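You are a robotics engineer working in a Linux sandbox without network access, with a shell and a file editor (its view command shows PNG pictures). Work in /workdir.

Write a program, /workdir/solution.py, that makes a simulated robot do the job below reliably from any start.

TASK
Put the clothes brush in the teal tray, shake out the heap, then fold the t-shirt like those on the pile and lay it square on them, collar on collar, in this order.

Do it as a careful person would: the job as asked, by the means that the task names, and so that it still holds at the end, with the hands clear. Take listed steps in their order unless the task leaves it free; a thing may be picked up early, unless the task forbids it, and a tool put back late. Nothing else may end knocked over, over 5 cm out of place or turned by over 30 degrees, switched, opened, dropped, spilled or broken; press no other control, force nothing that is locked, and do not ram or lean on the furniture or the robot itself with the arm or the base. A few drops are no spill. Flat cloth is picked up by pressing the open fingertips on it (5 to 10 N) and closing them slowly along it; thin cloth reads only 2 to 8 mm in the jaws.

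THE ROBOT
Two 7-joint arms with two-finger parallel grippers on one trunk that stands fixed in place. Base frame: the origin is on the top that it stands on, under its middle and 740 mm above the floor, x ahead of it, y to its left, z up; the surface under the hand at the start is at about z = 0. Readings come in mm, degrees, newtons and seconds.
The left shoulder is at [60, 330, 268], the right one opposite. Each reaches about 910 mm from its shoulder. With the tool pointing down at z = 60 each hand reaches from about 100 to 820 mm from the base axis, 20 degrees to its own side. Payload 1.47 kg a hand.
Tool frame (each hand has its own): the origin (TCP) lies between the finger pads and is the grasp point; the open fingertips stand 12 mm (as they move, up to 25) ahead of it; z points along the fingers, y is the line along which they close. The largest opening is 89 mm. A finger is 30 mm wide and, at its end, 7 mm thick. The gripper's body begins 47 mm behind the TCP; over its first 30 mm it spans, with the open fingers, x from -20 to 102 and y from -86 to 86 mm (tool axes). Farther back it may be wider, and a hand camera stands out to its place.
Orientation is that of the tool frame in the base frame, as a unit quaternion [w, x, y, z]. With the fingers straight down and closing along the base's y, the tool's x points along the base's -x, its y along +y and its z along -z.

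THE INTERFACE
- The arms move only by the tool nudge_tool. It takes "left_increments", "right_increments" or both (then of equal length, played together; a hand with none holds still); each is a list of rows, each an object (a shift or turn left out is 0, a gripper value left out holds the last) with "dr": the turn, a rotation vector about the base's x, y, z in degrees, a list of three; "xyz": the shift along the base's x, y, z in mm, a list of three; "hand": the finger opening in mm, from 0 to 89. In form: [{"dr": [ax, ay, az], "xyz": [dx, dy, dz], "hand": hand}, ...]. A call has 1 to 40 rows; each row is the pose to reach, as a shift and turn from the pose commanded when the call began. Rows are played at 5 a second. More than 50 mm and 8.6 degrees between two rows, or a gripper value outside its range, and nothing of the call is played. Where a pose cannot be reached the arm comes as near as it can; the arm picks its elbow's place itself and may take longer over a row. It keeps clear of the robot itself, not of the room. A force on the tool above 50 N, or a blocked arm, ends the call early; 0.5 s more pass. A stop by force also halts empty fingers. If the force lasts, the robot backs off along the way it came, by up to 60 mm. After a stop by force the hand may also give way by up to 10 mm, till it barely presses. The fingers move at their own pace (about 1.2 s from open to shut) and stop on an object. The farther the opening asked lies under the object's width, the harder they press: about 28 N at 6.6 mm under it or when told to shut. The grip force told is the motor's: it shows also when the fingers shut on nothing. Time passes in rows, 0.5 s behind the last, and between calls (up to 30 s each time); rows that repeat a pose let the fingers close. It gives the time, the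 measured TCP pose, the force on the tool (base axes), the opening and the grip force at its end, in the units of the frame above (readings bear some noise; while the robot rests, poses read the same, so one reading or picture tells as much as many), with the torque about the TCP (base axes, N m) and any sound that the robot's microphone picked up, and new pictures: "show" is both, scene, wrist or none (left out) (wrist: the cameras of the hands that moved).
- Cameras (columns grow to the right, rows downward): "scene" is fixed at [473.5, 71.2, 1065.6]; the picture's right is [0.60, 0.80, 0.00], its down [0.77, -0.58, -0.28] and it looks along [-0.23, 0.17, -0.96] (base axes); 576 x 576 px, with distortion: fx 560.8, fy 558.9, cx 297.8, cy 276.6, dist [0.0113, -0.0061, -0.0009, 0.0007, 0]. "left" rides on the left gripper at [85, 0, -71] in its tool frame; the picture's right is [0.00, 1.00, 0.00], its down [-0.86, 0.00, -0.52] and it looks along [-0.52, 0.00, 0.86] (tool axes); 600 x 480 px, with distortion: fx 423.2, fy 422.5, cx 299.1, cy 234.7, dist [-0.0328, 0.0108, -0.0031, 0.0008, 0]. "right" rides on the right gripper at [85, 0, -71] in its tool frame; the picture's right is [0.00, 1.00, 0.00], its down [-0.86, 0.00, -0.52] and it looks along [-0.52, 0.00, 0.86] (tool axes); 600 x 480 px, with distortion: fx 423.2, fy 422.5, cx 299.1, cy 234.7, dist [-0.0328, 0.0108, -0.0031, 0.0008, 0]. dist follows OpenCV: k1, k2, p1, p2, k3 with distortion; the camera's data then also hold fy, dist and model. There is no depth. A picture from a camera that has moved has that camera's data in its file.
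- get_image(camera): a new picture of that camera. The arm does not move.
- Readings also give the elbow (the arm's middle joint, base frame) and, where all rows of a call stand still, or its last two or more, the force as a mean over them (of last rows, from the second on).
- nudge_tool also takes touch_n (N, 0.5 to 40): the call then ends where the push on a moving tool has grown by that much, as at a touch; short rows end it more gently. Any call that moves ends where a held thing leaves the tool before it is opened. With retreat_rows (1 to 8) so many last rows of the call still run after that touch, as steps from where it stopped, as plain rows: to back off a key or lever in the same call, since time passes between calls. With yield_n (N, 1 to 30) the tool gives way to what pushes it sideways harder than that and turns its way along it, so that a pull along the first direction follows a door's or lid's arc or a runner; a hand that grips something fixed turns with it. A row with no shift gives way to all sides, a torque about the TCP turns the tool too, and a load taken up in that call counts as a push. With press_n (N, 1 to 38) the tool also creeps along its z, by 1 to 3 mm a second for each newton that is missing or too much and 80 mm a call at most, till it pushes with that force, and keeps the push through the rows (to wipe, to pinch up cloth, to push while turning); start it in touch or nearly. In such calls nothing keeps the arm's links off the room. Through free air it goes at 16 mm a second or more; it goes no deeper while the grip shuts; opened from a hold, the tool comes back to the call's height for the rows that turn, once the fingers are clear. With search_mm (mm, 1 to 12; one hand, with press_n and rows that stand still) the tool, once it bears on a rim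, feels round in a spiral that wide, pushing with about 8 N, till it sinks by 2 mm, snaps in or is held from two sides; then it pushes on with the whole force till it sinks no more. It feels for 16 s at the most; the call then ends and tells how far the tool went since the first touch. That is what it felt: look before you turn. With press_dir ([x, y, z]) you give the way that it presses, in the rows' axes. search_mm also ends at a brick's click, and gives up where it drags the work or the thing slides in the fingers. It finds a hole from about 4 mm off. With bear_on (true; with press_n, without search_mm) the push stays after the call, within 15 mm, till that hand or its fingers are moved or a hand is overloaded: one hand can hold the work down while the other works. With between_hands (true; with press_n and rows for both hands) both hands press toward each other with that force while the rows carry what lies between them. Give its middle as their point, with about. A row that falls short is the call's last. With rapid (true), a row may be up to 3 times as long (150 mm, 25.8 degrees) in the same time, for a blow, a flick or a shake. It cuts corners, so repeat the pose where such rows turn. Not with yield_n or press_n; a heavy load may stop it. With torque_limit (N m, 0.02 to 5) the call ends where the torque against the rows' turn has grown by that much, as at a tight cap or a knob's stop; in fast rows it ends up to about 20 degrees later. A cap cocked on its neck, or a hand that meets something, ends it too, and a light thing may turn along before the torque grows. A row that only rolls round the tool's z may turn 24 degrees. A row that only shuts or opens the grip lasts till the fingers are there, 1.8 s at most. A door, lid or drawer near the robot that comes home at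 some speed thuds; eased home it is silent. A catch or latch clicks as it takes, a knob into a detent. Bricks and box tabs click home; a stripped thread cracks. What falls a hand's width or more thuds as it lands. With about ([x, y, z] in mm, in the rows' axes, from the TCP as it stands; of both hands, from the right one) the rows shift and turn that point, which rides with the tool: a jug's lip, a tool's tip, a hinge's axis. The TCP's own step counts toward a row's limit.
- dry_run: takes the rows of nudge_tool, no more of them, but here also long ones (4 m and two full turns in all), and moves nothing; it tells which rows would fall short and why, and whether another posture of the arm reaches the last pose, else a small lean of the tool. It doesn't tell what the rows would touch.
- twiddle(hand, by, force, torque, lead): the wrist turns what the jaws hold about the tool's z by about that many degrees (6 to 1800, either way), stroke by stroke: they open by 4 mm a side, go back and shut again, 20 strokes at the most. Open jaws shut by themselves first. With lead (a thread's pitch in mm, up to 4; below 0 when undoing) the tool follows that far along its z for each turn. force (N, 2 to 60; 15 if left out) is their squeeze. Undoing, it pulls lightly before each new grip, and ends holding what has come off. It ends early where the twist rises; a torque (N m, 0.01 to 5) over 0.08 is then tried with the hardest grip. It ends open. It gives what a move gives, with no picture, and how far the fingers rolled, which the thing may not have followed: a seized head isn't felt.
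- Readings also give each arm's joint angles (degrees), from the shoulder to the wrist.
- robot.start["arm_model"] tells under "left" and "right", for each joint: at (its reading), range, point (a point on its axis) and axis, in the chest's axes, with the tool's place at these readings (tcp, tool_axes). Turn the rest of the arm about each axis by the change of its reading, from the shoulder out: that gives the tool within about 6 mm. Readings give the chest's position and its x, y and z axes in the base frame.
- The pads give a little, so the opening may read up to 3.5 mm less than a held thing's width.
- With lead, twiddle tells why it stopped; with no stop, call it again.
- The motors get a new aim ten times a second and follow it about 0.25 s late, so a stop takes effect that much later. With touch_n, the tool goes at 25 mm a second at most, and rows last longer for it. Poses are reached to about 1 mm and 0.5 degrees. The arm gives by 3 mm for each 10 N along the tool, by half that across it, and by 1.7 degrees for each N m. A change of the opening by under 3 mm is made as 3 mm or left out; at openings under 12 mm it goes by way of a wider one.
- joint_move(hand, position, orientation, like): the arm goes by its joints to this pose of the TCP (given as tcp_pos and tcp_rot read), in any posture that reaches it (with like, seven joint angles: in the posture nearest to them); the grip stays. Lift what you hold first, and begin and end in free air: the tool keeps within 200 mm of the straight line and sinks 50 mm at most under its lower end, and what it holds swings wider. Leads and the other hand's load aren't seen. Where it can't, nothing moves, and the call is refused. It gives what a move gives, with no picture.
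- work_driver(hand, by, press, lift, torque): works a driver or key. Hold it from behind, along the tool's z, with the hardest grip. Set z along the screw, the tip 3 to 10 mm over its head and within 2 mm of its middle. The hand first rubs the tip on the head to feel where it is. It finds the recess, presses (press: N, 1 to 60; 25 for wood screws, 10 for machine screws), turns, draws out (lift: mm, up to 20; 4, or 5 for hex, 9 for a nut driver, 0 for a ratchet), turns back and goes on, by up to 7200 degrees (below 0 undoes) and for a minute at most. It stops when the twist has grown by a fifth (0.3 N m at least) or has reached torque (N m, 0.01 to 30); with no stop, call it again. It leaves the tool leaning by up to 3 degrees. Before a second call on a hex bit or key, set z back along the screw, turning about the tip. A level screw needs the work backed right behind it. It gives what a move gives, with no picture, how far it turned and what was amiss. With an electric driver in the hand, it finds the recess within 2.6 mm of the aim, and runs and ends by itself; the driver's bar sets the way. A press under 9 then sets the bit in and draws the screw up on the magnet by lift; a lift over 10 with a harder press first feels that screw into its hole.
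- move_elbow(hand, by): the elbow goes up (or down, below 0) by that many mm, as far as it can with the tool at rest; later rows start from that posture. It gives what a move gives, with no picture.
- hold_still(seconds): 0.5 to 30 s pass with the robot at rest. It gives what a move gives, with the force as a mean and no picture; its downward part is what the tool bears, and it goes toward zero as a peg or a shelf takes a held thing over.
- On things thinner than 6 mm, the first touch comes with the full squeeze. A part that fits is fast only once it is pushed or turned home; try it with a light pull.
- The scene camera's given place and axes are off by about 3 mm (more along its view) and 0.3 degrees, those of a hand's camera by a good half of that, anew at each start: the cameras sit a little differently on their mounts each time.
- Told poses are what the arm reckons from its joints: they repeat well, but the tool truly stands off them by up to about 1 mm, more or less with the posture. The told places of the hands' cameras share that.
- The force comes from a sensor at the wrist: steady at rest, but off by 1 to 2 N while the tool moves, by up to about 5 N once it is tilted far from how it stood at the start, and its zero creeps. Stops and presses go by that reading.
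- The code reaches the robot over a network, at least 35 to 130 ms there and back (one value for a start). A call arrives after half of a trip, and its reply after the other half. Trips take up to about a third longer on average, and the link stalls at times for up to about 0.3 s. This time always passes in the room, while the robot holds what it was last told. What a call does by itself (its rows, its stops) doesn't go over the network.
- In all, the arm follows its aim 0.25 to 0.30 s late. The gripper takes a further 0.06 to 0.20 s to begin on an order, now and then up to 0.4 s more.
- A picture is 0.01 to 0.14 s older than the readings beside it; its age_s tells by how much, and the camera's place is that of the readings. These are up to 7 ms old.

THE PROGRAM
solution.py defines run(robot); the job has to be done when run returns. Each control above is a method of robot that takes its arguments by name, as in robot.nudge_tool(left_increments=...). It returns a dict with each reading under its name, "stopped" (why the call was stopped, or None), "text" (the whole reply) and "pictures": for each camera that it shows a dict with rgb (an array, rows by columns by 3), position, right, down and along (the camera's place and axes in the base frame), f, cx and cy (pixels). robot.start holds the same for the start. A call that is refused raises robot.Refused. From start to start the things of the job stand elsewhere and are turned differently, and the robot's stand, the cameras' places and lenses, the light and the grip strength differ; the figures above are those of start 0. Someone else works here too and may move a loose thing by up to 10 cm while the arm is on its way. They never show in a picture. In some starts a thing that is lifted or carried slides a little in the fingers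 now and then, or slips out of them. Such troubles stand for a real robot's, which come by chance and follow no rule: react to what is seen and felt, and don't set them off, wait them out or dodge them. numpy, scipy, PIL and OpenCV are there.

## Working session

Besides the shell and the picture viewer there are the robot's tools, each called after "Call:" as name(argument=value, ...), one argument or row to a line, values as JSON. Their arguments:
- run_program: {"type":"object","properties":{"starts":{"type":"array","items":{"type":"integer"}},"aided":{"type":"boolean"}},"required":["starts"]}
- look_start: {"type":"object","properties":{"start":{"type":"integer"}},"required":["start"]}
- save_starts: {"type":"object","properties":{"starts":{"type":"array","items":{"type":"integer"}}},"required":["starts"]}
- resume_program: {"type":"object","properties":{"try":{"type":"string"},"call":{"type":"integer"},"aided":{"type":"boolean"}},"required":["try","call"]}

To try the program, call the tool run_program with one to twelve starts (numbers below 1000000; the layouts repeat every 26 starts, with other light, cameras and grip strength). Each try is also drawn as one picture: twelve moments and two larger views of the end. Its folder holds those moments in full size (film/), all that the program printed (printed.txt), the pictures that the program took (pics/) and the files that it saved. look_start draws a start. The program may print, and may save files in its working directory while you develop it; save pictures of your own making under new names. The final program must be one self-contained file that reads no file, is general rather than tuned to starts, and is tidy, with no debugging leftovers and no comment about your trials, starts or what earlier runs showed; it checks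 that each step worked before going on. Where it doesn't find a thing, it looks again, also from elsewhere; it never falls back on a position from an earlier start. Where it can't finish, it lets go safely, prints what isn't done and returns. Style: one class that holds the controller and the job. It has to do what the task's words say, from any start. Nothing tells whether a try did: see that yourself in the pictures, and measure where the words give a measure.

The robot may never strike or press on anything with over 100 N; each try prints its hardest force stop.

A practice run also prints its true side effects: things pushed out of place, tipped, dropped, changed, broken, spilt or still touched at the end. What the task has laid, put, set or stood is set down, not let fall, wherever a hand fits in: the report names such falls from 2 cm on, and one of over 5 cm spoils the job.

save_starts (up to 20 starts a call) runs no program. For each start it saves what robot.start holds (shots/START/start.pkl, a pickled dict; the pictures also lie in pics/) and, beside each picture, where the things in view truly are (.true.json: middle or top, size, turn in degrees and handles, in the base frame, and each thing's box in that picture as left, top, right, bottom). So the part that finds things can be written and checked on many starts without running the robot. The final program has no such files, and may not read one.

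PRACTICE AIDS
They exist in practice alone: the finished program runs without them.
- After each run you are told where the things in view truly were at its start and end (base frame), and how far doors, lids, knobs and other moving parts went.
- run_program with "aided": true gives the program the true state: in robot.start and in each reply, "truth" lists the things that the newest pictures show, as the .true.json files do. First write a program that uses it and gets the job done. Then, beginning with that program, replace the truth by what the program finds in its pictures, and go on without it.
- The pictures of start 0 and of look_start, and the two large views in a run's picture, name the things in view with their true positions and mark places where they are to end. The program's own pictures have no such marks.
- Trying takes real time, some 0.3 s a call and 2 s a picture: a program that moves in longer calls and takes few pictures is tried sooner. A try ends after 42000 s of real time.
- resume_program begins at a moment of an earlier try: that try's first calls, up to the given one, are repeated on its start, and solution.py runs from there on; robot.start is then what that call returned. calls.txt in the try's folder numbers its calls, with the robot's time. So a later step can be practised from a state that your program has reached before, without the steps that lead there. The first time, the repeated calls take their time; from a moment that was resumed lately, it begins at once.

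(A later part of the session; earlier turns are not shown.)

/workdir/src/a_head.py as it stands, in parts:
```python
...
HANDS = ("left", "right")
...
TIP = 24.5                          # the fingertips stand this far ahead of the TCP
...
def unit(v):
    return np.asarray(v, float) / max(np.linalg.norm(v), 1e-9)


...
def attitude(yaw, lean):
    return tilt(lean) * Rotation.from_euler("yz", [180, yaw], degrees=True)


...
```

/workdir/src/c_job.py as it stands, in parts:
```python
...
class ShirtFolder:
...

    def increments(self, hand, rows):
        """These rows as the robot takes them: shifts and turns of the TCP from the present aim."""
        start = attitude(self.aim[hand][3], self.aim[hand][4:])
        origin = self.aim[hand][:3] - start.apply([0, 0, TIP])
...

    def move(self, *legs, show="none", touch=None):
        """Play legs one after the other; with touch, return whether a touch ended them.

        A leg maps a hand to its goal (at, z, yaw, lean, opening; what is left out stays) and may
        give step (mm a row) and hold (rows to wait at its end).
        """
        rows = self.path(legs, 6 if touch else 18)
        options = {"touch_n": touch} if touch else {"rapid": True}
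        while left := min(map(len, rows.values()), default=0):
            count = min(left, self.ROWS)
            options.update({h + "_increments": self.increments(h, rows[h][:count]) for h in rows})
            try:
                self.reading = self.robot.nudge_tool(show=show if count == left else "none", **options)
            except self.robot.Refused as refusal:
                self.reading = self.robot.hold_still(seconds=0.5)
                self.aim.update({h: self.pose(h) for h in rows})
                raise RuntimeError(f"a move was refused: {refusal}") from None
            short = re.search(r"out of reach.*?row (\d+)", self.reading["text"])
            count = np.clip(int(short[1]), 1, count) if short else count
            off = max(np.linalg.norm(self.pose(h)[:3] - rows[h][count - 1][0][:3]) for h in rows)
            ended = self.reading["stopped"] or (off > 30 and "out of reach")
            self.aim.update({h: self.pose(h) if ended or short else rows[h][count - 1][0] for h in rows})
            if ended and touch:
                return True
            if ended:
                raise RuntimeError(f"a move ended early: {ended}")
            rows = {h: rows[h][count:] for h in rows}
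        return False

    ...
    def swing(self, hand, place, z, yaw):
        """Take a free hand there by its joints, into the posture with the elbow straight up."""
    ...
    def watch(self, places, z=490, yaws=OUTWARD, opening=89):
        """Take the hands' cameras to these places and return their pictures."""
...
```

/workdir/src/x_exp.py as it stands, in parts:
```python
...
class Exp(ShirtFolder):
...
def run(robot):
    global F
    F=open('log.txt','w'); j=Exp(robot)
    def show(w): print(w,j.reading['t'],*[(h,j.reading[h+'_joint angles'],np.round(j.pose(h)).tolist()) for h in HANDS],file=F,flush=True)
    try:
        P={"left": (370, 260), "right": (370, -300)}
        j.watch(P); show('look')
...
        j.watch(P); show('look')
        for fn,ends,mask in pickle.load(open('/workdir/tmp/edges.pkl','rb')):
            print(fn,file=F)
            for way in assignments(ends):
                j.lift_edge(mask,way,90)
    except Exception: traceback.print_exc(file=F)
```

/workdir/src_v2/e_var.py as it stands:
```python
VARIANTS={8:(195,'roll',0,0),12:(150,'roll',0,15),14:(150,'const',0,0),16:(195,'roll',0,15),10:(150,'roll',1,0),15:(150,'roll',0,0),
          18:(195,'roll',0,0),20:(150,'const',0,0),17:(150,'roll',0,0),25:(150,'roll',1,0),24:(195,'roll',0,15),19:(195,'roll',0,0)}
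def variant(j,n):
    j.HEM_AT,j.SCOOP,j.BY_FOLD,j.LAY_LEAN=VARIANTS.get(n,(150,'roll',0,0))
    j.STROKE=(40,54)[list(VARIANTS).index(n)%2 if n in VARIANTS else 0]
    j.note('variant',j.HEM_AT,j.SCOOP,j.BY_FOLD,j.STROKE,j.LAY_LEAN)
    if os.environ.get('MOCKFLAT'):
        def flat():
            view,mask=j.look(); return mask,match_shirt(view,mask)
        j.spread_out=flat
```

```bash
cd /workdir && wc -l src/*.py
python3 - <<'E'
p='/workdir/src/c_job.py'; s=open(p).read()
a=s[s.index("    def increments(self"):s.index("    def move(self")]
b='''    def increments(self, hand, rows):
        """These rows as the robot takes them: shifts and turns of the TCP from the present aim."""
        start = attitude(self.aim[hand][3], self.aim[hand][4:])
        origin = self.aim[hand][:3] - start.apply([0, 0, TIP])
        increments, turn = [], np.zeros(3)
        for aim, opening in rows:
            goal = attitude(aim[3], aim[4:])
            least = (goal * start.inv()).as_rotvec(degrees=True)
            turn = min(least, least - 360 * unit(least), key=lambda way: np.linalg.norm(way - turn))
            increments.append({"xyz": (aim[:3] - goal.apply([0, 0, TIP]) - origin).tolist(), "dr": turn.tolist(),
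                               **({} if opening is None else {"hand": float(opening)})})
        return increments

'''
s=s.replace(a,b); open(p,'w').write(s)
p='/workdir/src/x_exp.py'; s=open(p).read()
a=s[s.index("        for h in HANDS: j.swing"):s.index("        for fn,ends,mask")]
b='''        j.swing('left',P['left'],490,-90); show('swing')
        j.move({'left':dict(at=(450,200),z=300,yaw=-340),'right':dict(at=(620,-200),z=300,yaw=-20,lean=np.array([12.,0]))}); show('turned')
        j.watch(P); show('look')
'''
s=s.replace(a,b).replace("[:330]","[:260]"); open(p,'w').write(s)
E
cat src/a_head.py src/b_see.py src/c_job.py src/x_exp.py > solution.py && python3 -m py_compile solution.py && echo ok
```

```text
  147 src/a_head.py
  286 src/b_see.py
  625 src/c_job.py
   53 src/d_dev.py
   10 src/e_var.py
   27 src/x_exp.py
 1148 total
ok
```

```bash
cd /workdir && ls && cat mk.sh && wc -l src/*.py && cat src/a_head.py && cat src/x_exp.py
```

```text
__pycache__
base.py
exp.py
exp005.py
fake.py
fv.py
kin.py
mk.sh
mock.py
pics
rd.py
runs
shots
solution.py
src
src_v1
src_v2
start0
sv.py
sv2.py
t1.py
t2.py
t3.py
t4.py
t5.py
t6.py
t7.py
t8.py
t9.py
tf.py
tfit.py
tk.py
tm.py
tmp
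tools.py
tv.py
cd /workdir && cat src/a_head.py src/b_see.py src/c_job.py src/d_dev.py src/e_var.py > solution.py
  147 src/a_head.py
  286 src/b_see.py
  629 src/c_job.py
   53 src/d_dev.py
   10 src/e_var.py
   25 src/x_exp.py
 1150 total
"""Put the brush in its tray, shake out the t-shirt, fold it and lay it on the pile.

Lengths are in mm and angles in degrees, in the base frame. All seeing is done in top views: the
hand cameras' pictures, projected on a level plane and scaled so that the bare table reads white.
"""
import contextlib
import itertools
import re

import cv2
import numpy as np
from scipy.ndimage import map_coordinates
from scipy.spatial.transform import Rotation

HANDS = ("left", "right")
OTHER = {"left": "right", "right": "left"}
SIDE = {"left": 1, "right": -1}
SHOULDER = {"left": np.array([60.0, 330.0, 268.0]), "right": np.array([60.0, -330.0, 268.0])}
OUTWARD = {"left": -90, "right": -270}                  # yaws that put each camera on its own side
ASIDE = {"left": (370, 420), "right": (370, -420)}      # where a hand waits

TIP = 24.5                          # the fingertips stand this far ahead of the TCP
PILE_TOP = 50

CELL = 2.0                          # size of a top view's pixel
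CORNER = np.array([40.0, -440.0])   # place of a top view's first pixel
GRID = np.stack(np.meshgrid(np.arange(40, 680, CELL), np.arange(-440, 820, CELL)), -1)

# The flat shirt, as (up from the hem, to the left of its middle line).
HEM_CORNER, ARMPIT, CUFF, SHOULDER_END = np.array([(0, 172), (282, 176), (360, 270), (435, 149.0)])
MIRROR = np.array([1, -1])
HALF = np.array([(0, 0), HEM_CORNER, ARMPIT, (268, 208), CUFF, SHOULDER_END, (470, 68), (482, 56), (465, 25)])
SHIRT = np.vstack([HALF, HALF[::-1] * MIRROR])
PRINT = np.array([(272, -20), (272, 20), (300, 29), (340, 20), (382, 0), (340, -20), (300, -29)])
SEAMS = [np.array(seam) * (1, side) for side in (1, -1) for seam in (
    [(18, 0), (18, 165)], [ARMPIT, (320, 150), (370, 143), SHOULDER_END], [(465, 72), (450, 45), (446, 0)])]
HEM_LINE, SIDE_LINE = np.array([(50, 172), HEM_CORNER, (0, 0)]), np.array([(20, 172), (260, 176)])
SHOULDER_LINE, CUFF_LINE = np.array([(420, 173), SHOULDER_END, (455, 103)]), np.array([(330, 250), CUFF, (378, 241)])
LOWER_BODY = np.array([(150, 174), HEM_CORNER, HEM_CORNER * MIRROR, (150, -174)])
COLLAR_LINE, COLLAR = np.array([SHOULDER_END, (465, 80)]), 476
SHIRT_AREA = 172000.0


# ---------------------------------------------------------------- geometry

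def unit(v):
    return np.asarray(v, float) / max(np.linalg.norm(v), 1e-9)


def left_of(v):
    """The vector turned by a quarter turn, anticlockwise."""
    return np.array([-v[1], v[0]])


def heading(v):
    return np.degrees(np.arctan2(v[1], v[0]))


def direction(angle):
    return np.array([np.cos(np.radians(angle)), np.sin(np.radians(angle))])


def wrap(angle, period=360):
    return (angle + period / 2) % period - period / 2


def tilt(lean):
    """The turn that swings a downward tool toward the level vector lean, by its length."""
    return Rotation.from_rotvec([lean[1], -lean[0], 0], degrees=True)


def attitude(yaw, lean):
    return tilt(lean) * Rotation.from_euler("yz", [180, yaw], degrees=True)


def bearing(hand, point):
    return heading(np.asarray(point[:2]) - SHOULDER[hand][:2])


def lean_to_reach(hand, point):
    """The least lean with which the hand gets to a point far from or close to its shoulder."""
    offset = np.asarray(point, float) - SHOULDER[hand]
    radius = np.hypot(*offset[:2])
    if radius < 220:
        return unit(offset[:2]) * (radius - 220) / 4.7
    angles = np.radians(np.arange(0, 91))
    along = radius * np.sin(angles) - offset[2] * np.cos(angles) - 247 - TIP
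    across = np.abs(radius * np.cos(angles) + offset[2] * np.sin(angles)) - 76
    wrist = np.hypot(along, across)
    return unit(offset[:2]) * (np.argmax(wrist < 615) if wrist.min() < 615 else wrist.argmin())


def level_line(hand, point, wish):
    """The closing line nearest to wish on which both fingertips touch, however the hand must lean."""
    lean = lean_to_reach(hand, np.r_[point, 0])
    lines = (direction(heading(wish) + turn) for turn in sorted(range(-90, 91, 3), key=abs))
    return next(line for line in lines if abs(line @ lean) < 4)


def choose_yaws(points, closings, turn=0.0, ends=None, beside=None):
    """Yaws for closing along these lines that suit the wrists and keep the cameras apart.

    The hands go on to the points ends, turning by turn on the way; beside is where an idle hand is.
    """
    ends = ends or points

    def cost(yaws):
        twists = [abs(yaws[h] + t - bearing(h, p[h]) + 180) for h in points
                  for p, t in ((points, 0), (ends, turn))]
        total = sum(twist + 20 * max(0, twist - 165) for twist in twists)
        if len(points) == 2:
            left, right = ([points[h] - k * direction(yaws[h]) for k in (0, 85)] for h in HANDS)
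            gap = min(np.linalg.norm(a - b) for a in left for b in right)
            total += 100 * max(0, 125 - gap)
        elif beside is not None:
            total += sum(100 * max(0, 140 - np.linalg.norm(points[h] - 85 * direction(yaws[h]) - beside))
                         for h in points)
        return total

    options = [wrap(heading(closings[h]) - 90, 180) + np.arange(-540, 181, 180) for h in points]
    return min((dict(zip(points, yaws)) for yaws in itertools.product(*options)), key=cost)


def each(hands=HANDS, step=70, hold=0, **goal):
    """A leg with the same goal for these hands; a value may also be given per hand, as a dict."""
    leg = {h: {k: v[h] if isinstance(v, dict) else v for k, v in goal.items()} for h in hands}
    return {**leg, "step": step, "hold": hold}


def pair(middle, angle, span):
    """Places of two hands, span apart about middle; angle points from the right to the left."""
    return {h: np.asarray(middle) + SIDE[h] * span / 2 * direction(angle) for h in HANDS}


def assignments(ends):
    """The ways to give an edge's two ends to the hands without crossing the arms."""
    ways = sorted((dict(zip(HANDS, order)) for order in (ends, ends[::-1])),
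                  key=lambda way: way["right"][1] - way["left"][1])
    return [way for way in ways if abs(wrap(heading(way["left"] - way["right"]) - 90)) < 112
            and all(140 < np.linalg.norm(way[h] - SHOULDER[h][:2]) < 790 for h in HANDS)]


def airing_place(angle):
    """Where two hands hold the shirt up: toward the nearer hand's side, to keep the arms apart."""
    return np.array([400, -20 - 80 * np.cos(np.radians(angle))])




import pickle,glob,time,traceback
class Exp(ShirtFolder):
    def pinch(s,*a,**k): raise StopIteration
    def can_reach(s,*legs):
        rows = s.path([{**leg, "step": 150, "hold": 0} for leg in legs], 30); t=time.time()
        reply = s.robot.dry_run(**{h + "_increments": s.increments(h, rows[h][:40]) for h in rows})
        print('   ',{h:np.round(legs[0][h]['at']).tolist()+[round(legs[0][h]['yaw'])] for h in HANDS},len(rows['left']),'%.1fs'%(time.time()-t),reply['text'].replace('\n',' / ')[:260],file=F,flush=True)
        return False
def run(robot):
    global F
    F=open('log.txt','w'); j=Exp(robot)
    def show(w): print(w,j.reading['t'],*[(h,j.reading[h+'_joint angles'],np.round(j.pose(h)).tolist()) for h in HANDS],file=F,flush=True)
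    try:
        P={"left": (370, 260), "right": (370, -300)}
        j.watch(P); show('look')
        j.swing('left',P['left'],490,-90); show('swing')
        j.move({'left':dict(at=(450,200),z=300,yaw=-340),'right':dict(at=(620,-200),z=300,yaw=-20,lean=np.array([12.,0]))}); show('turned')
        j.watch(P); show('look')
        for fn,ends,mask in pickle.load(open('/workdir/tmp/edges.pkl','rb')):
            print(fn,file=F)
            for way in assignments(ends):
                j.lift_edge(mask,way,90)
    except Exception: traceback.print_exc(file=F)
```

```bash
cd /workdir && sed -n 1,420p src/c_job.py
```

```text
# ---------------------------------------------------------------- the robot and its job

class ShirtFolder:
    """Moves the arms and does the job. A step that fails raises RuntimeError."""

    ROWS = 30                         # the most rows in one call
    ROUNDS = 12                       # the most regrasps to get the shirt open
    ATTEMPTS = 4                      # how often the folding is begun at the most
    LAST_CALL = 750                   # no step is repeated after so many seconds
    PRESS, DRAG, HEM_TO = 5, 34, 464

    def __init__(self, robot):
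        self.robot = robot
        self.reading = robot.start
        self.aim = {h: self.pose(h) for h in HANDS}
        self.unloaded = {h: np.zeros(3) for h in HANDS}
        self.pile = None
        self.shaken = False
        self.leeway = 0               # mm added to the limits of the checks; grows with each attempt

    def note(self, *words):
        pass

    # ------------------------------------------------------------ moving

    def pose(self, hand):
        """The measured pose, in the form of an aim: x, y, z of the fingertips, yaw, lean x, lean y."""
        w, x, y, z = self.reading[hand + "_tcp_rot"]
        turn = Rotation.from_quat([x, y, z, w])
        fingers = turn.apply([0, 0, 1.0])
        tips = self.reading[hand + "_tcp_pos"] + TIP * fingers
        lean = unit(fingers[:2]) * np.degrees(np.arctan2(np.hypot(*fingers[:2]), -fingers[2]))
        yaw = heading((tilt(lean).inv() * turn).apply([-1.0, 0, 0]))
        middle = bearing(hand, tips) - 180
        return np.r_[tips, middle + wrap(yaw - middle), lean]

    def force(self, hand):
        return np.array(self.reading[hand + "_force"]) - self.unloaded[hand]

    def holds_cloth(self, hand):
        return 1.2 < self.reading[hand + "_opening"] < 24

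    def path(self, legs, most_turn):
        """The rows of these legs: per hand that moves, a list of (aim, opening or None)."""
        hands = [h for h in HANDS if any(h in leg for leg in legs)]
        now = {h: self.aim[h] for h in hands}
        rows = {h: [] for h in hands}
        for leg in legs:
            goals, count = {}, 1
            for hand in hands:
                wish, goal = leg.get(hand, {}), now[hand].copy()
                goal[:2] = wish.get("at", goal[:2])
                goal[2] = wish.get("z", goal[2])
                if "at" in wish or "z" in wish:
                    middle = bearing(hand, goal) - 180
                    goal[3] = np.clip(wish.get("yaw", goal[3]), middle - 170, middle + 170)
                    goal[4:] = lean_to_reach(hand, goal[:3]) + wish.get("lean", 0)
                change = goal - now[hand]
                count = max(count, np.linalg.norm(change[:3]) / leg.get("step", 70),
                            np.linalg.norm(change[3:]) / most_turn)
                goals[hand] = goal
            count = int(np.ceil(count))
            for hand in hands:
                way = np.linspace(now[hand], goals[hand], count + 1)[1:]
                rows[hand] += zip([*way, *[goals[hand]] * leg.get("hold", 0)],
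                                  itertools.chain([leg.get(hand, {}).get("opening")], itertools.repeat(None)))
            now = goals
        return rows

    def increments(self, hand, rows):
        """These rows as the robot takes them: shifts and turns of the TCP from the present aim."""
        start = attitude(self.aim[hand][3], self.aim[hand][4:])
        origin = self.aim[hand][:3] - start.apply([0, 0, TIP])
        increments, turn = [], np.zeros(3)
        for aim, opening in rows:
            goal = attitude(aim[3], aim[4:])
            least = (goal * start.inv()).as_rotvec(degrees=True)
            turn = min(least, least - 360 * unit(least), key=lambda way: np.linalg.norm(way - turn))
            increments.append({"xyz": (aim[:3] - goal.apply([0, 0, TIP]) - origin).tolist(), "dr": turn.tolist(),
                               **({} if opening is None else {"hand": float(opening)})})
        return increments

    def move(self, *legs, show="none", touch=None):
        """Play legs one after the other; with touch, return whether a touch ended them.

        A leg maps a hand to its goal (at, z, yaw, lean, opening; what is left out stays) and may
        give step (mm a row) and hold (rows to wait at its end).
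        """
        rows = self.path(legs, 6 if touch else 18)
        options = {"touch_n": touch} if touch else {"rapid": True}
        while left := min(map(len, rows.values()), default=0):
            count = min(left, self.ROWS)
            options.update({h + "_increments": self.increments(h, rows[h][:count]) for h in rows})
            try:
                self.reading = self.robot.nudge_tool(show=show if count == left else "none", **options)
            except self.robot.Refused as refusal:
                self.reading = self.robot.hold_still(seconds=0.5)
                self.aim.update({h: self.pose(h) for h in rows})
                raise RuntimeError(f"a move was refused: {refusal}") from None
            short = re.search(r"out of reach.*?row (\d+)", self.reading["text"])
            count = np.clip(int(short[1]), 1, count) if short else count
            off = max(np.linalg.norm(self.pose(h)[:3] - rows[h][count - 1][0][:3]) for h in rows)
            ended = self.reading["stopped"] or (off > 30 and "out of reach")
            self.aim.update({h: self.pose(h) if ended or short else rows[h][count - 1][0] for h in rows})
            if ended and touch:
                return True
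            if ended:
                raise RuntimeError(f"a move ended early: {ended}")
            rows = {h: rows[h][count:] for h in rows}
        return False

    def can_reach(self, *legs):
        """Whether the arms could play these legs; nothing moves."""
        rows = self.path([{**leg, "step": 150, "hold": 0} for leg in legs], 30)
        reply = self.robot.dry_run(**{h + "_increments": self.increments(h, rows[h][:40]) for h in rows})
        return "fall short" not in reply["text"]

    def swing(self, hand, place, z, yaw):
        """Take a free hand there by its joints, into the posture with the elbow straight up."""
        x, y, z_part, w = attitude(yaw, (0, 0)).as_quat()
        toward = -SIDE[hand] * bearing(hand, place)
        posture = [toward, -15, 0, 105, 0, 90, toward + SIDE[hand] * (yaw + 180)]
        with contextlib.suppress(self.robot.Refused):
            self.reading = self.robot.joint_move(hand=hand, position=[*map(float, place), float(z + TIP)],
                                                 orientation=[w, x, y, z_part], like=[*map(float, posture)])
        self.aim[hand] = self.pose(hand)

    def watch(self, places, z=490, yaws=OUTWARD, opening=89):
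        """Take the hands' cameras to these places and return their pictures."""
        rise = {h: max(self.aim[h][2], 130) for h in places}
        self.move(each(places, 100, z=rise), each(places, 110, 2, at=places, z=z, yaw=yaws, opening=opening),
                  show="wrist")
        for hand in places:
            self.aim[hand] = self.pose(hand)
            self.unloaded[hand] = np.array(self.reading[hand + "_force"])
        return [self.reading["pictures"][h] for h in places]

    def stand_aside(self, hands):
        """Open these hands and take them to their own sides; by the joints, if the straight way is barred."""
        try:
            self.move(each(hands, 30, z={h: self.aim[h][2] + 8 for h in hands}, opening=60, hold=2))
            self.watch({h: ASIDE[h] for h in hands}, 380)
        except RuntimeError:
            for hand in hands * 2:
                self.swing(hand, ASIDE[hand], 380, OUTWARD[hand])

    # ------------------------------------------------------------ the brush

    def search(self, what, finder, order):
        """Look along the table from several places until finder finds the thing."""
        for x, y in itertools.product((400, 490, 310), order):
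            found = finder(self.watch({"left" if y > 0 else "right": (x, y)}, 450))
            if found:
                return found
        raise RuntimeError(f"the {what} is nowhere to be seen")

    def support(self, point):
        """The height of what a thing at this point lies on."""
        along, across = abs(in_frame(self.pile["frame"], point))
        return PILE_TOP if along < self.pile["length"] / 2 and across < self.pile["width"] / 2 else 0

    def find_pile(self):
        self.pile = self.search("pile", see_pile, (545, 620, 470))

    def holds_brush(self):
        return 28 < self.reading["left_opening"] < 42

    def pick_brush(self):
        brush = self.search("brush", see_brush, (420, 270, 680, -300))
        base = self.support(brush["middle"])
        for z in (150, 125, 125):
            yaw = wrap(heading(brush["axis"]), 180) - 180
            closer = see_brush(self.watch({"left": brush["middle"]}, base + z, yaw, 70), base)
            if not closer:
                raise RuntimeError("the brush has moved")
            brush, shift = closer, np.linalg.norm(closer["middle"] - brush["middle"])
            if shift < 12:
                break
        yaw = wrap(heading(brush["axis"]), 180) - 180
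        self.move(each(["left"], at=brush["middle"], yaw=yaw, z=base + 85), each(["left"], 25, z=base + 42))
        if self.move(each(["left"], 10, z=base + 13), touch=5):
            raise RuntimeError("the fingers met something above the brush")
        self.move(each(["left"], opening=25))
        if not self.holds_brush():
            self.move(each(["left"], opening=60))
            raise RuntimeError("the brush is not in the fingers")
        self.move(each(["left"], 40, z=base + 110))

    def set_brush_down(self, tray):
        for _ in range(3):
            yaw = wrap(heading(tray["axis"]), 180) - 180
            beside = tray["middle"] - 45 * direction(yaw) + 125 * left_of(direction(yaw))
            tray = see_tray(self.watch({"left": beside}, 230, yaw, None)) or tray
            yaw = wrap(heading(tray["axis"]), 180) - 180
            self.move(each(["left"], at=tray["middle"], yaw=yaw, z=100), each(["left"], 25, z=46))
            self.move(each(["left"], 8, z=17.5), touch=5)
            if self.aim["left"][2] < 25:
                break
        self.move(each(["left"], opening=46), each(["left"], 30, z=60))

    def put_brush_away(self):
        self.watch({"right": (370, -300)})
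        self.find_pile()
        tray = None
        for _ in range(6):
            try:
                if not (tray and self.holds_brush()):
                    tray = self.search("tray", see_tray, (680, 760, 590))
                    if lies_in(see_brush([self.reading["pictures"]["left"]], 4), tray):
                        return
                    self.pick_brush()
                self.set_brush_down(tray)
            except RuntimeError as trouble:
                self.note("trouble", trouble)
        raise RuntimeError("the brush is not in the tray")

    # ------------------------------------------------------------ handling cloth

    def look(self):
        """A top view of the work place and the shirt's mask in it."""
        for x in (370, 440, 300):
            places = {"left": (x, 260), "right": (x, -300)}
            view = top_view(self.watch(places), 5)
            for hand in HANDS:
                if abs(self.reading[hand + "_joint angles"][2]) > 50:   # the elbow has swung aside
                    self.swing(hand, places[hand], 490, OUTWARD[hand])
                    self.note("swung", hand, np.array(self.reading[hand + "_joint angles"]))
            parts = blobs(cloth_mask(view) & (GRID[..., 1] < self.pile["middle"][1] - 140))
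            if parts and parts[0].sum() * CELL ** 2 > 0.06 * SHIRT_AREA:
                return view, parts[0]
        raise RuntimeError("the t-shirt is nowhere to be seen")

    def feel_down(self, hands, force, floor):
        """Lower these hands until they touch; return the heights at which they press with this force."""
        for _ in range(6):
            loose = [h for h in hands if self.force(h)[2] < 2 and self.aim[h][2] > floor]
            if loose:
                self.move(each(loose, z={h: self.aim[h][2] - 3.5 for h in loose}))
        self.note("pressed")
        return {h: self.aim[h][2] + np.clip(0.3 * (self.force(h)[2] - force), -1.5, 8) for h in hands}

    @staticmethod
    def approach(held, lines, yaws, top=3, opening=40):
        """The legs that set the open fingers on cloth this high, one of them on the point held."""
        middles = {h: held[h] - opening / 2 * lines[h] for h in held}
        return [each(held, 100, at=middles, z=top + 110, yaw=yaws, opening=opening),
                each(held, 40, z=top + 32), each(held, 16, z=top), each(held, z=top - 3)]

    def pinch(self, held, lines, yaws, top=3, opening=40):
        """Pinch flat cloth: both fingertips press on it, then one slides up to the other along the line."""
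        for _ in range(2):
            self.move(*self.approach(held, lines, yaws, top, opening))
            heights = self.feel_down(held, 5, top - 20)
            self.move(each(held, z=heights), each(held, 7.5, 2, at=held, opening=0))
            self.note("pinched")
            held = {h: held[h] + 10 * lines[h] for h in held if not self.holds_cloth(h)}
            if not held:
                return
        raise RuntimeError("the fingers caught no cloth")

    def pinch_corner(self, hand, point, outward, top=3):
        """Pinch a corner or a tail of the heap across its width, and lift it a little."""
        lines = {hand: level_line(hand, point, left_of(outward))}
        held = {hand: point + 22 * lines[hand]}
        self.pinch(held, lines, choose_yaws(held, lines, beside=self.aim[OTHER[hand]][:2]), top, 44)
        self.move(each([hand], 40, z=top + 110))
        self.check_hold([hand])

    def check_hold(self, hands=HANDS):
        if not all(map(self.holds_cloth, hands)):
            raise RuntimeError("the cloth is not in the fingers")

    def release(self, onward, hands=HANDS, stroke=45, rise=0):
        """Open the fingers while going onward, and stroke the cloth's edge flat with them."""
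        def leg(step, way, up, **more):
            return each(hands, step, at={h: self.aim[h][:2] + way * np.asarray(onward) for h in hands},
                        z={h: self.aim[h][2] + up for h in hands}, **more)

        self.check_hold(hands)
        self.move(leg(7, 20, 0, opening=40), leg(13, stroke, rise), leg(35, stroke, 65))

    def let_go(self):
        """Lay down on the mat whatever cloth the hands hold up, and take them out of the way."""
        holding = [h for h in HANDS if self.holds_cloth(h) and self.aim[h][2] > 45]
        self.stand_aside([h for h in HANDS if h not in holding])
        if holding:
            span = min(np.linalg.norm(self.aim["left"][:2] - self.aim["right"][:2]), 500) * (len(holding) - 1)
            with contextlib.suppress(RuntimeError):
                self.move(each(holding, z=480), each(holding, at=pair((480, -20), 90, span)),
                          each(holding, 50, at=pair((290, -20), 90, span), z=15))
            self.stand_aside(holding)

    # ------------------------------------------------------------ shaking out and spreading

    def hang_and_catch(self, hand):
        """Shake what one hand holds, trail it over the mat and pinch its far end with the other."""
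        other, side = OTHER[hand], SIDE[hand]
        shake = [{hand: dict(z=200), other: dict(z=max(self.aim[other][2], 200), opening=89)},
                 {hand: dict(at=(390, -side * 60), z=640, yaw=OUTWARD[hand]), "step": 80,
                  other: dict(at=(370, -side * 440), z=380, yaw=OUTWARD[other])},
                 *[each([hand], 140, z=z) for z in (550, 640, 550, 640)]]
        for size in (1, 0.55):        # what hangs short is trailed on a shorter and lower way
            self.move(*shake, each([hand], 50, at=(390, -20 - side * (430 * size - 300)), z=595 * size),
                      each([hand], 55, at=(390, -20 - side * (220 * size - 300)), z=350 * size),
                      {hand: dict(at=(390, -20 + side * 300), z=190 * size ** 2), "step": 55,
                       other: dict(at=(370, -20 - side * 230), z=395)}, show="wrist")
            self.check_hold([hand])
            holder = self.aim[hand][:2]
            view = top_view([self.reading["pictures"][other]], 6)
            parts = blobs(cloth_mask(view) & (side * GRID[..., 1] < side * holder[1] - 90))
            if parts:
                cloth = GRID[parts[0]]
                point = grip_point(parts[0], cloth[np.linalg.norm(cloth - holder, axis=1).argmax()])
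                self.note("tail", view, parts[0], [point])
                if np.linalg.norm(point - holder) > 200 * size ** 0.3:
                    return self.pinch_corner(other, point, point - holder)
            shake = [each([hand], z=330)]
        raise RuntimeError("no end of the t-shirt lies on the table")

    def shake_out(self, mask):
        """Lift the heap by a corner, shake it, work round to holding two far ends, and lay it down."""
        edge = outline(mask)
        indices, turn = corners(edge, 7)
        handy = (abs(edge[:, 0] - 380) < 205) & (abs(edge[:, 1]) < 270)
        corner = edge[max(indices, key=lambda i: turn[i] + 200 * handy[i], default=turn.argmax())]
        hand, point = "right" if corner[1] < 120 else "left", grip_point(mask, corner)
        self.move(each([OTHER[hand]], 110, at=ASIDE[OTHER[hand]]))
        self.pinch_corner(hand, point, corner - point)
        self.hang_and_catch(hand)
        self.hang_and_catch(OTHER[hand])
        span = np.linalg.norm(self.aim["left"][:3] - self.aim["right"][:3])
        self.move(each(z=200), each(step=80, hold=1, at=pair(airing_place(90), 90, span), z=490))
        self.lay(self.stretch(90, span))

    def stretch(self, angle, span):
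        """Draw the raised hands apart until the cloth between them is taut; return their span."""
        while True:
            self.check_hold()
            pull = (self.force("right") - self.force("left"))[:2] @ direction(angle) / 2
            self.note("stretch", round(span), round(pull, 1))
            if pull > 1.8 or span > 600:
                return span - min(6 + 3 * pull, 25)
            span += 30 if pull < 0.5 else 18
            self.move(each(at=pair(airing_place(angle), angle, span)))

    def lay(self, span, middle=-20, near=None):
        """Shake what both hands hold and draw it onto the table over the far edge."""
        beside = 330 - span / 2 - abs(middle)
        near = near or max(195, 60 + np.sqrt(max(215 ** 2 - beside ** 2, 0)))

        def at(x, z, step, hold=0):
            return each(step=step, hold=hold, at=pair((x, middle), 90, span), z=z)

        self.move(at(470, 510, 140), at(350, 470, 140, 1), at(470, 510, 140, 1), at(350, 470, 140, 1),
                  at(600, 490, 70), at(680, 440, 60), at(680, 230, 70, 1), at(near + 170, 95, 55), at(near, 7, 40))
        self.release((-1, 0))

    def lay_sideways(self, span, angle, end):
        """Lay what both hands hold along the table, so that the held edge runs away from the robot."""
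        way = -1 if angle > 90 else 1

        def at(y, z, step):
            return each(step=step, at=pair((385, way * y), angle, span), z=z)

        self.move(at(-250, 490, 60), at(end - 130, 150, 55), at(end, 7, 40))
        self.release((0, way))

    def lift_edge(self, mask, ends, angle):
        """Pinch an edge's ends (per hand), raise it, turn it to this angle and stretch it.

        Returns the hands' span, or None if the arms cannot do it; then nothing has moved.
        """
        points = {h: grip_point(mask, ends[h]) for h in HANDS}
        line = points["left"] - points["right"]
        inward = left_of(line) * np.sign(left_of(line) @ (GRID[mask].mean(0) - points["left"]))
        lines = {h: level_line(h, points[h], inward) for h in HANDS}
        held = {h: points[h] + 14 * lines[h] for h in HANDS}
        middle, line = (held["left"] + held["right"]) / 2, held["left"] - held["right"]
        turn, span = wrap(angle - heading(line)), np.linalg.norm(line)
        yaws = choose_yaws(held, lines, turn, pair((250, -20), angle, span))
        raising = [each(step=80, at=pair(middle + k * (airing_place(angle) - middle), angle - (1 - k) * turn, span),
                        z=130 + 360 * k, yaw={h: yaws[h] + k * turn for h in HANDS}) for k in np.linspace(0, 1, 5)]
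        if span < 160 or not self.can_reach(*self.approach(held, lines, yaws), *raising):
            return None
        self.pinch(held, lines, yaws)
        self.move(*raising, each(hold=1))
        return self.stretch(angle, span)

    def regrasp(self, mask, frame, face_up, name, ends):
        """Lift the shirt by this edge and lay it down again; return how, or None if out of reach.

        It comes to lie face down by its hem only with its left side in the left hand. If the hands
        cannot take it so, it is laid sideways, from where they can take it either way round.
        """
        ways = assignments(ends)
        for way in ways:
            if name == "side" or (in_frame(frame, way["left"])[1] > 0) != face_up:
                if span := self.lift_edge(mask, way, 90):
                    self.lay(span, *{"hem": (0, 175), "shoulders": (0, 160), "side": ()}[name])
                    return name
        for way in ways:
            angle = 180 if way["left"][0] < way["right"][0] else 0
            if name != "side" and (span := self.lift_edge(mask, way, angle)):
                self.lay_sideways(span, angle, 175 if name == "hem" else 215)
                return "sideways" if name == "hem" else name
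        return None

    def lies_open(self, view, mask, frame, patience):
        """Whether the shirt lies flat and face down, sleeves out, with its hem toward the robot."""
        cloth = in_frame(frame, GRID[mask])
        sleeves = cloth[abs(cloth[:, 0] - 360) < 80, 1]
        return (frame[1][0] > 0.985 and abs(frame[0][1]) < 50 and not shows_front(view, mask, frame)
                and misfit(mask, frame, [HEM_LINE, SIDE_LINE, COLLAR_LINE]) < 15 * patience
                and min(sleeves.max(), -sleeves.min()) > 235 - 40 * patience
                and roughness(view, mask, frame) < patience)

    def spread_out(self):
        """Shake out the heap and regrasp the shirt until it lies open; return its mask and frame."""
```

```bash
cd /workdir && sed -n 421,900p src/c_job.py
```

```text
        last, regrasps = None, 0
        for count in range(self.ROUNDS):
            view, mask = self.look()
            frame = match_shirt(view, mask)
            face_up = shows_front(view, mask, frame)
            edges = sorted(clear_edges(mask, frame), key=lambda edge: edge[0] + 25 * (edge[1] == last))
            self.note("state", view, mask, edges[0][2], edges[0][1], np.round(edges[0][0]), frame)
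            if self.shaken and self.lies_open(view, mask, frame, max(1, 0.6 + count / 10)):
                return mask, frame
            if self.reading["t"] > self.LAST_CALL + 200:
                break
            try:
                done = (self.regrasp(mask, frame, face_up, name, ends)
                        for doubt, name, ends in edges if self.shaken and doubt < 80 and regrasps < 6)
                last, regrasps = next(filter(None, done), None), regrasps + 1
                if not last:
                    self.shake_out(mask)
                    self.shaken, regrasps = True, 0
            except RuntimeError as trouble:
                self.note("trouble", trouble)
                self.let_go()
        raise RuntimeError("the t-shirt does not lie open")

    # ------------------------------------------------------------ folding

    def turn_over(self, held, inward, ways, landings, rise, **pinch):
        """Pinch these points, carry each its way inward in an arc, and stroke it flat there."""
        lines = {h: inward for h in held}
        self.pinch(held, lines, choose_yaws(held, lines), **pinch)
        self.move(*[each(held, 45, at={h: held[h] + inward * ways[h] / 2 * (1 - np.cos(angle)) for h in held},
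                         z={h: landings[h] + 0.38 * ways[h] * np.sin(angle) for h in held})
                    for angle in np.radians((35, 70, 105, 140, 165, 180))])
        self.note("landed")
        self.release(inward, held, 38, rise)

    def fold_in(self, mask, frame, side, tips, landings):
        """Fold the cloth at these points of its edge (per hand) in to the pile's width."""
        inward = -side * left_of(frame[1])
        held = {h: grip_point(mask, tip) + 14 * inward for h, tip in tips.items()}
        for hand in held:
            while np.linalg.norm(held[hand] - SHOULDER[OTHER[hand]][:2]) < 203:   # clear of the other arm's foot
                held[hand] = held[hand] + 3 * frame[1]
        ways = {h: max(2 * side * in_frame(frame, held[h])[1] - self.pile["width"] - 16, 20) for h in held}
        self.turn_over(held, inward, ways, landings, 2)

    def fold_sides(self, mask, frame):
        """Fold both sides in, sleeves and all; return the mask of the strip."""
        for hand, landing in zip(HANDS, (10, 17)):
            side, other = SIDE[hand], OTHER[hand]
            tips = {hand: outermost(mask, frame, side, 300, 440),
                    other: from_frame(frame, *HEM_CORNER * (1, side) + (-8, side * 8))}
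            self.fold_in(mask, frame, side, tips, {hand: landing, other: 9})
            view, mask = self.look()
            self.note("side", view, mask, [], frame)
        for hand in HANDS * 2:
            tip = outermost(mask, frame, SIDE[hand], 0, 500)
            if abs(in_frame(frame, tip)[1]) > self.pile["width"] / 2 + 24:
                self.fold_in(mask, frame, SIDE[hand], {hand: tip}, {hand: 14})
                view, mask = self.look()
                self.note("tucked", view, mask, [], frame)
        self.check_sides(mask, frame)
        return mask

    def check_sides(self, mask, frame):
        """The upper half, which will show, must have the pile's width, with the collar in the middle."""
        sides = profile(in_frame(frame, GRID[mask]), 0, range(280, 430, 20)) * (-1, 1)
        error = abs(sides - self.pile["width"] / 2 - 3).max()
        self.note("sides", error)
        if not error < 20 + self.leeway:
            raise RuntimeError("the t-shirt's sides are not folded straight")

    def fold_in_half(self, mask, frame):
        """Lay the hem on the shoulders."""
        cloth = in_frame(frame, GRID[mask])
        right, left = np.nanmedian(profile(cloth, 0, (20, 30, 40)), 0)
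        middle, half = (left + right) / 2, max((left - right) / 2 - 22, 72)
        stations = {h: middle + SIDE[h] * half for h in HANDS}
        hem = np.nanmedian(profile(cloth, 1, range(-70, 71, 14))[:, 0])
        edges = {h: profile(cloth, 1, [stations[h]], 12)[0, 0] for h in HANDS}
        if not all(abs(edge) < 50 for edge in edges.values()):
            raise RuntimeError("the hem is not where it was laid")
        grips = {h: max(edges[h], hem) + 26 for h in HANDS}
        self.turn_over({h: from_frame(frame, grips[h], stations[h]) for h in HANDS}, frame[1],
                       {h: self.HEM_TO + (edges[h] + hem) / 2 - 2 * grips[h] for h in HANDS},
                       {h: 19 for h in HANDS}, 4, top=6, opening=44)

    # ------------------------------------------------------------ stacking

    def plan_grips(self, frame):
        """Check the folded shirt; return the places by its fold where the hands are to hold it."""
        view, mask = self.look()
        self.note("packet", view, mask, [], frame)
        self.check_sides(mask, frame)
        cloth = in_frame(frame, GRID[mask])
        right, left = np.median(profile(cloth, 0, range(280, 430, 15)), 0)
        middle, half = (left + right) / 2, max((left - right) / 2 - 22, 76)
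        stations = middle + np.array([half, -half])
        folds = profile(cloth, 1, stations, 10)[:, 0]
        self.note("plan", folds, stations, cloth[:, 0].max())
        if not (abs(folds - 248).max() < 22 + self.leeway and abs(folds[0] - folds[1]) < 24 + self.leeway):
            raise RuntimeError("the t-shirt is not folded in half squarely")
        return {h: np.array([fold + 32, station]) for h, fold, station in zip(HANDS, folds, stations)}

    def scoop(self, held, up, yaws, opening=46):
        """Rest one fingertip of each hand on the folded shirt and bring the other up to it from below."""
        def leg(gap, step, rise=0, **more):
            slope = min(np.degrees(np.arcsin(9.5 / (gap + 7))), 14)
            run, fall = direction(slope)
            z = max(8, (gap + 7) * fall - 1.5) - gap / 2 * fall - (gap - 18) ** 2 / 440
            return each(step=step, at={h: held[h] - up * gap / 2 * run for h in HANDS}, z=z + rise, yaw=yaws,
                        lean=slope * up * (1 - rise / 120), **more)

        self.move(leg(opening, 100, 120, opening=opening), leg(opening, 40, 30), leg(opening, 15, 3), leg(opening, 15))
        self.note("pressed")
        self.move(*[leg(gap, 15, opening=gap) for gap in range(opening - 6, 11, -6)], leg(7, 15, opening=0, hold=2))
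        self.note("scooped")
        self.check_hold()

    def stack(self, frame):
        """Lift the folded shirt by its fold and lay it face up on the pile, collar end first."""
        grips = self.plan_grips(frame)
        self.find_pile()
        up, axis = frame[1], self.pile["axis"]
        depths = {h: COLLAR - grips[h][0] for h in HANDS}
        centre = np.mean([*grips.values()], 0)
        start = self.pile["middle"] - axis * (COLLAR - centre[0] + 42) / 2

        def over_mat(level, height):
            return each(step=40, at={h: from_frame(frame, COLLAR - level * depths[h], grips[h][1]) for h in HANDS},
                        z={h: 12 + height * depths[h] for h in HANDS}, lean=11 * level * up)

        def over_pile(level, height, step, ahead=0, above=0, hold=0):
            places = {h: from_frame((start, axis), level * depths[h] + ahead, grips[h][1] - centre[1]) for h in HANDS}
            return each(step=step, hold=hold, at=places, z={h: PILE_TOP + height * depths[h] + above for h in HANDS},
                        yaw={h: yaws[h] + turn for h in HANDS})

        held, turn = {h: from_frame(frame, *grips[h]) for h in HANDS}, wrap(heading(axis) - heading(up))
        yaws = choose_yaws(held, {h: up for h in HANDS}, turn, pair(start, heading(left_of(axis)), 160))
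        self.scoop(held, up, yaws)
        self.move(over_mat(0.94, 0.2), over_mat(0.6, 0.68), over_mat(0.15, 0.95), over_mat(0.05, 1.3))
        self.check_hold()
        self.note("lifted")
        self.move(over_pile(0, 1, 40, -22, 40, 3))
        self.note("above")
        self.put_down(over_pile, axis)

    def put_down(self, over_pile, axis):
        self.move(over_pile(0, 1, 20, -22, -12), over_pile(0.5, 0.58, 30), over_pile(0.82, 0.22, 30),
                  over_pile(1, 0, 15, -8, 15))
        self.note("down")
        self.check_hold()
        self.move(each(step=7, hold=1, at={h: self.aim[h][:2] + 18 * axis for h in HANDS}, opening=40))
        self.smooth(axis * self.DRAG)

    def smooth(self, shift):
        """Press on the top half of the shirt on the pile and draw it along, which takes up its slack."""
        heights = self.feel_down(HANDS, self.PRESS, PILE_TOP + 3)
        self.move(each(z=heights), each(step=9, at={h: self.aim[h][:2] + shift for h in HANDS}),
                  each(step=35, z=PILE_TOP + 80))

    def check_stack(self):
        """The shirt must lie smooth and square on the pile, with its print on the pile's print."""
        self.watch({"right": (370, -100)}, 350)
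        view = top_view(self.watch({"left": (self.pile["middle"][0], 545)}, 450), PILE_TOP + 16)
        mask = blobs(morph(cloth_mask(view), cv2.MORPH_OPEN, 8))[0]
        spill = (abs(in_frame(self.pile["frame"], GRID[mask])) - (self.pile["length"] / 2, self.pile["width"] / 2)).max(0)
        shift = in_frame((self.pile["print"], self.pile["axis"]), print_middle(view, mask))
        self.note("final", view, mask, [], self.pile["frame"], spill, shift)
        self.shift = shift
        if not (spill.max() < 24 + self.leeway and abs(shift).max() < 25 + self.leeway):
            raise RuntimeError("the t-shirt does not lie square on the pile")

    def take_back(self):
        """Bring the shirt back from the pile to the mat, unless a part of it lies there."""
        try:
            self.look()
        except RuntimeError:
            self.stand_aside(["right"])
            self.pinch_corner("left", from_frame(self.pile["frame"], -40, -30), self.pile["axis"], PILE_TOP + 16)
            self.let_go()

    def fold_and_stack(self):
        for attempt in range(self.ATTEMPTS):
            try:
                if attempt:
                    self.take_back()
                mask, frame = self.spread_out()
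                self.leeway = 3 * attempt + 100 * (attempt == self.ATTEMPTS - 1 or self.reading["t"] > self.LAST_CALL)
                self.fold_in_half(self.fold_sides(mask, frame), frame)
                self.stack(frame)
                self.leeway = 3 * attempt
                return self.check_stack()
            except RuntimeError as trouble:
                self.note("trouble", trouble)
                if attempt == self.ATTEMPTS - 1 or self.reading["t"] > self.LAST_CALL:
                    raise
                self.let_go()

    def run(self):
        try:
            self.put_brush_away()
            self.fold_and_stack()
        except RuntimeError as trouble:
            self.let_go()
            print("Not done:", trouble)


def run(robot):
    ShirtFolder(robot).run()
```

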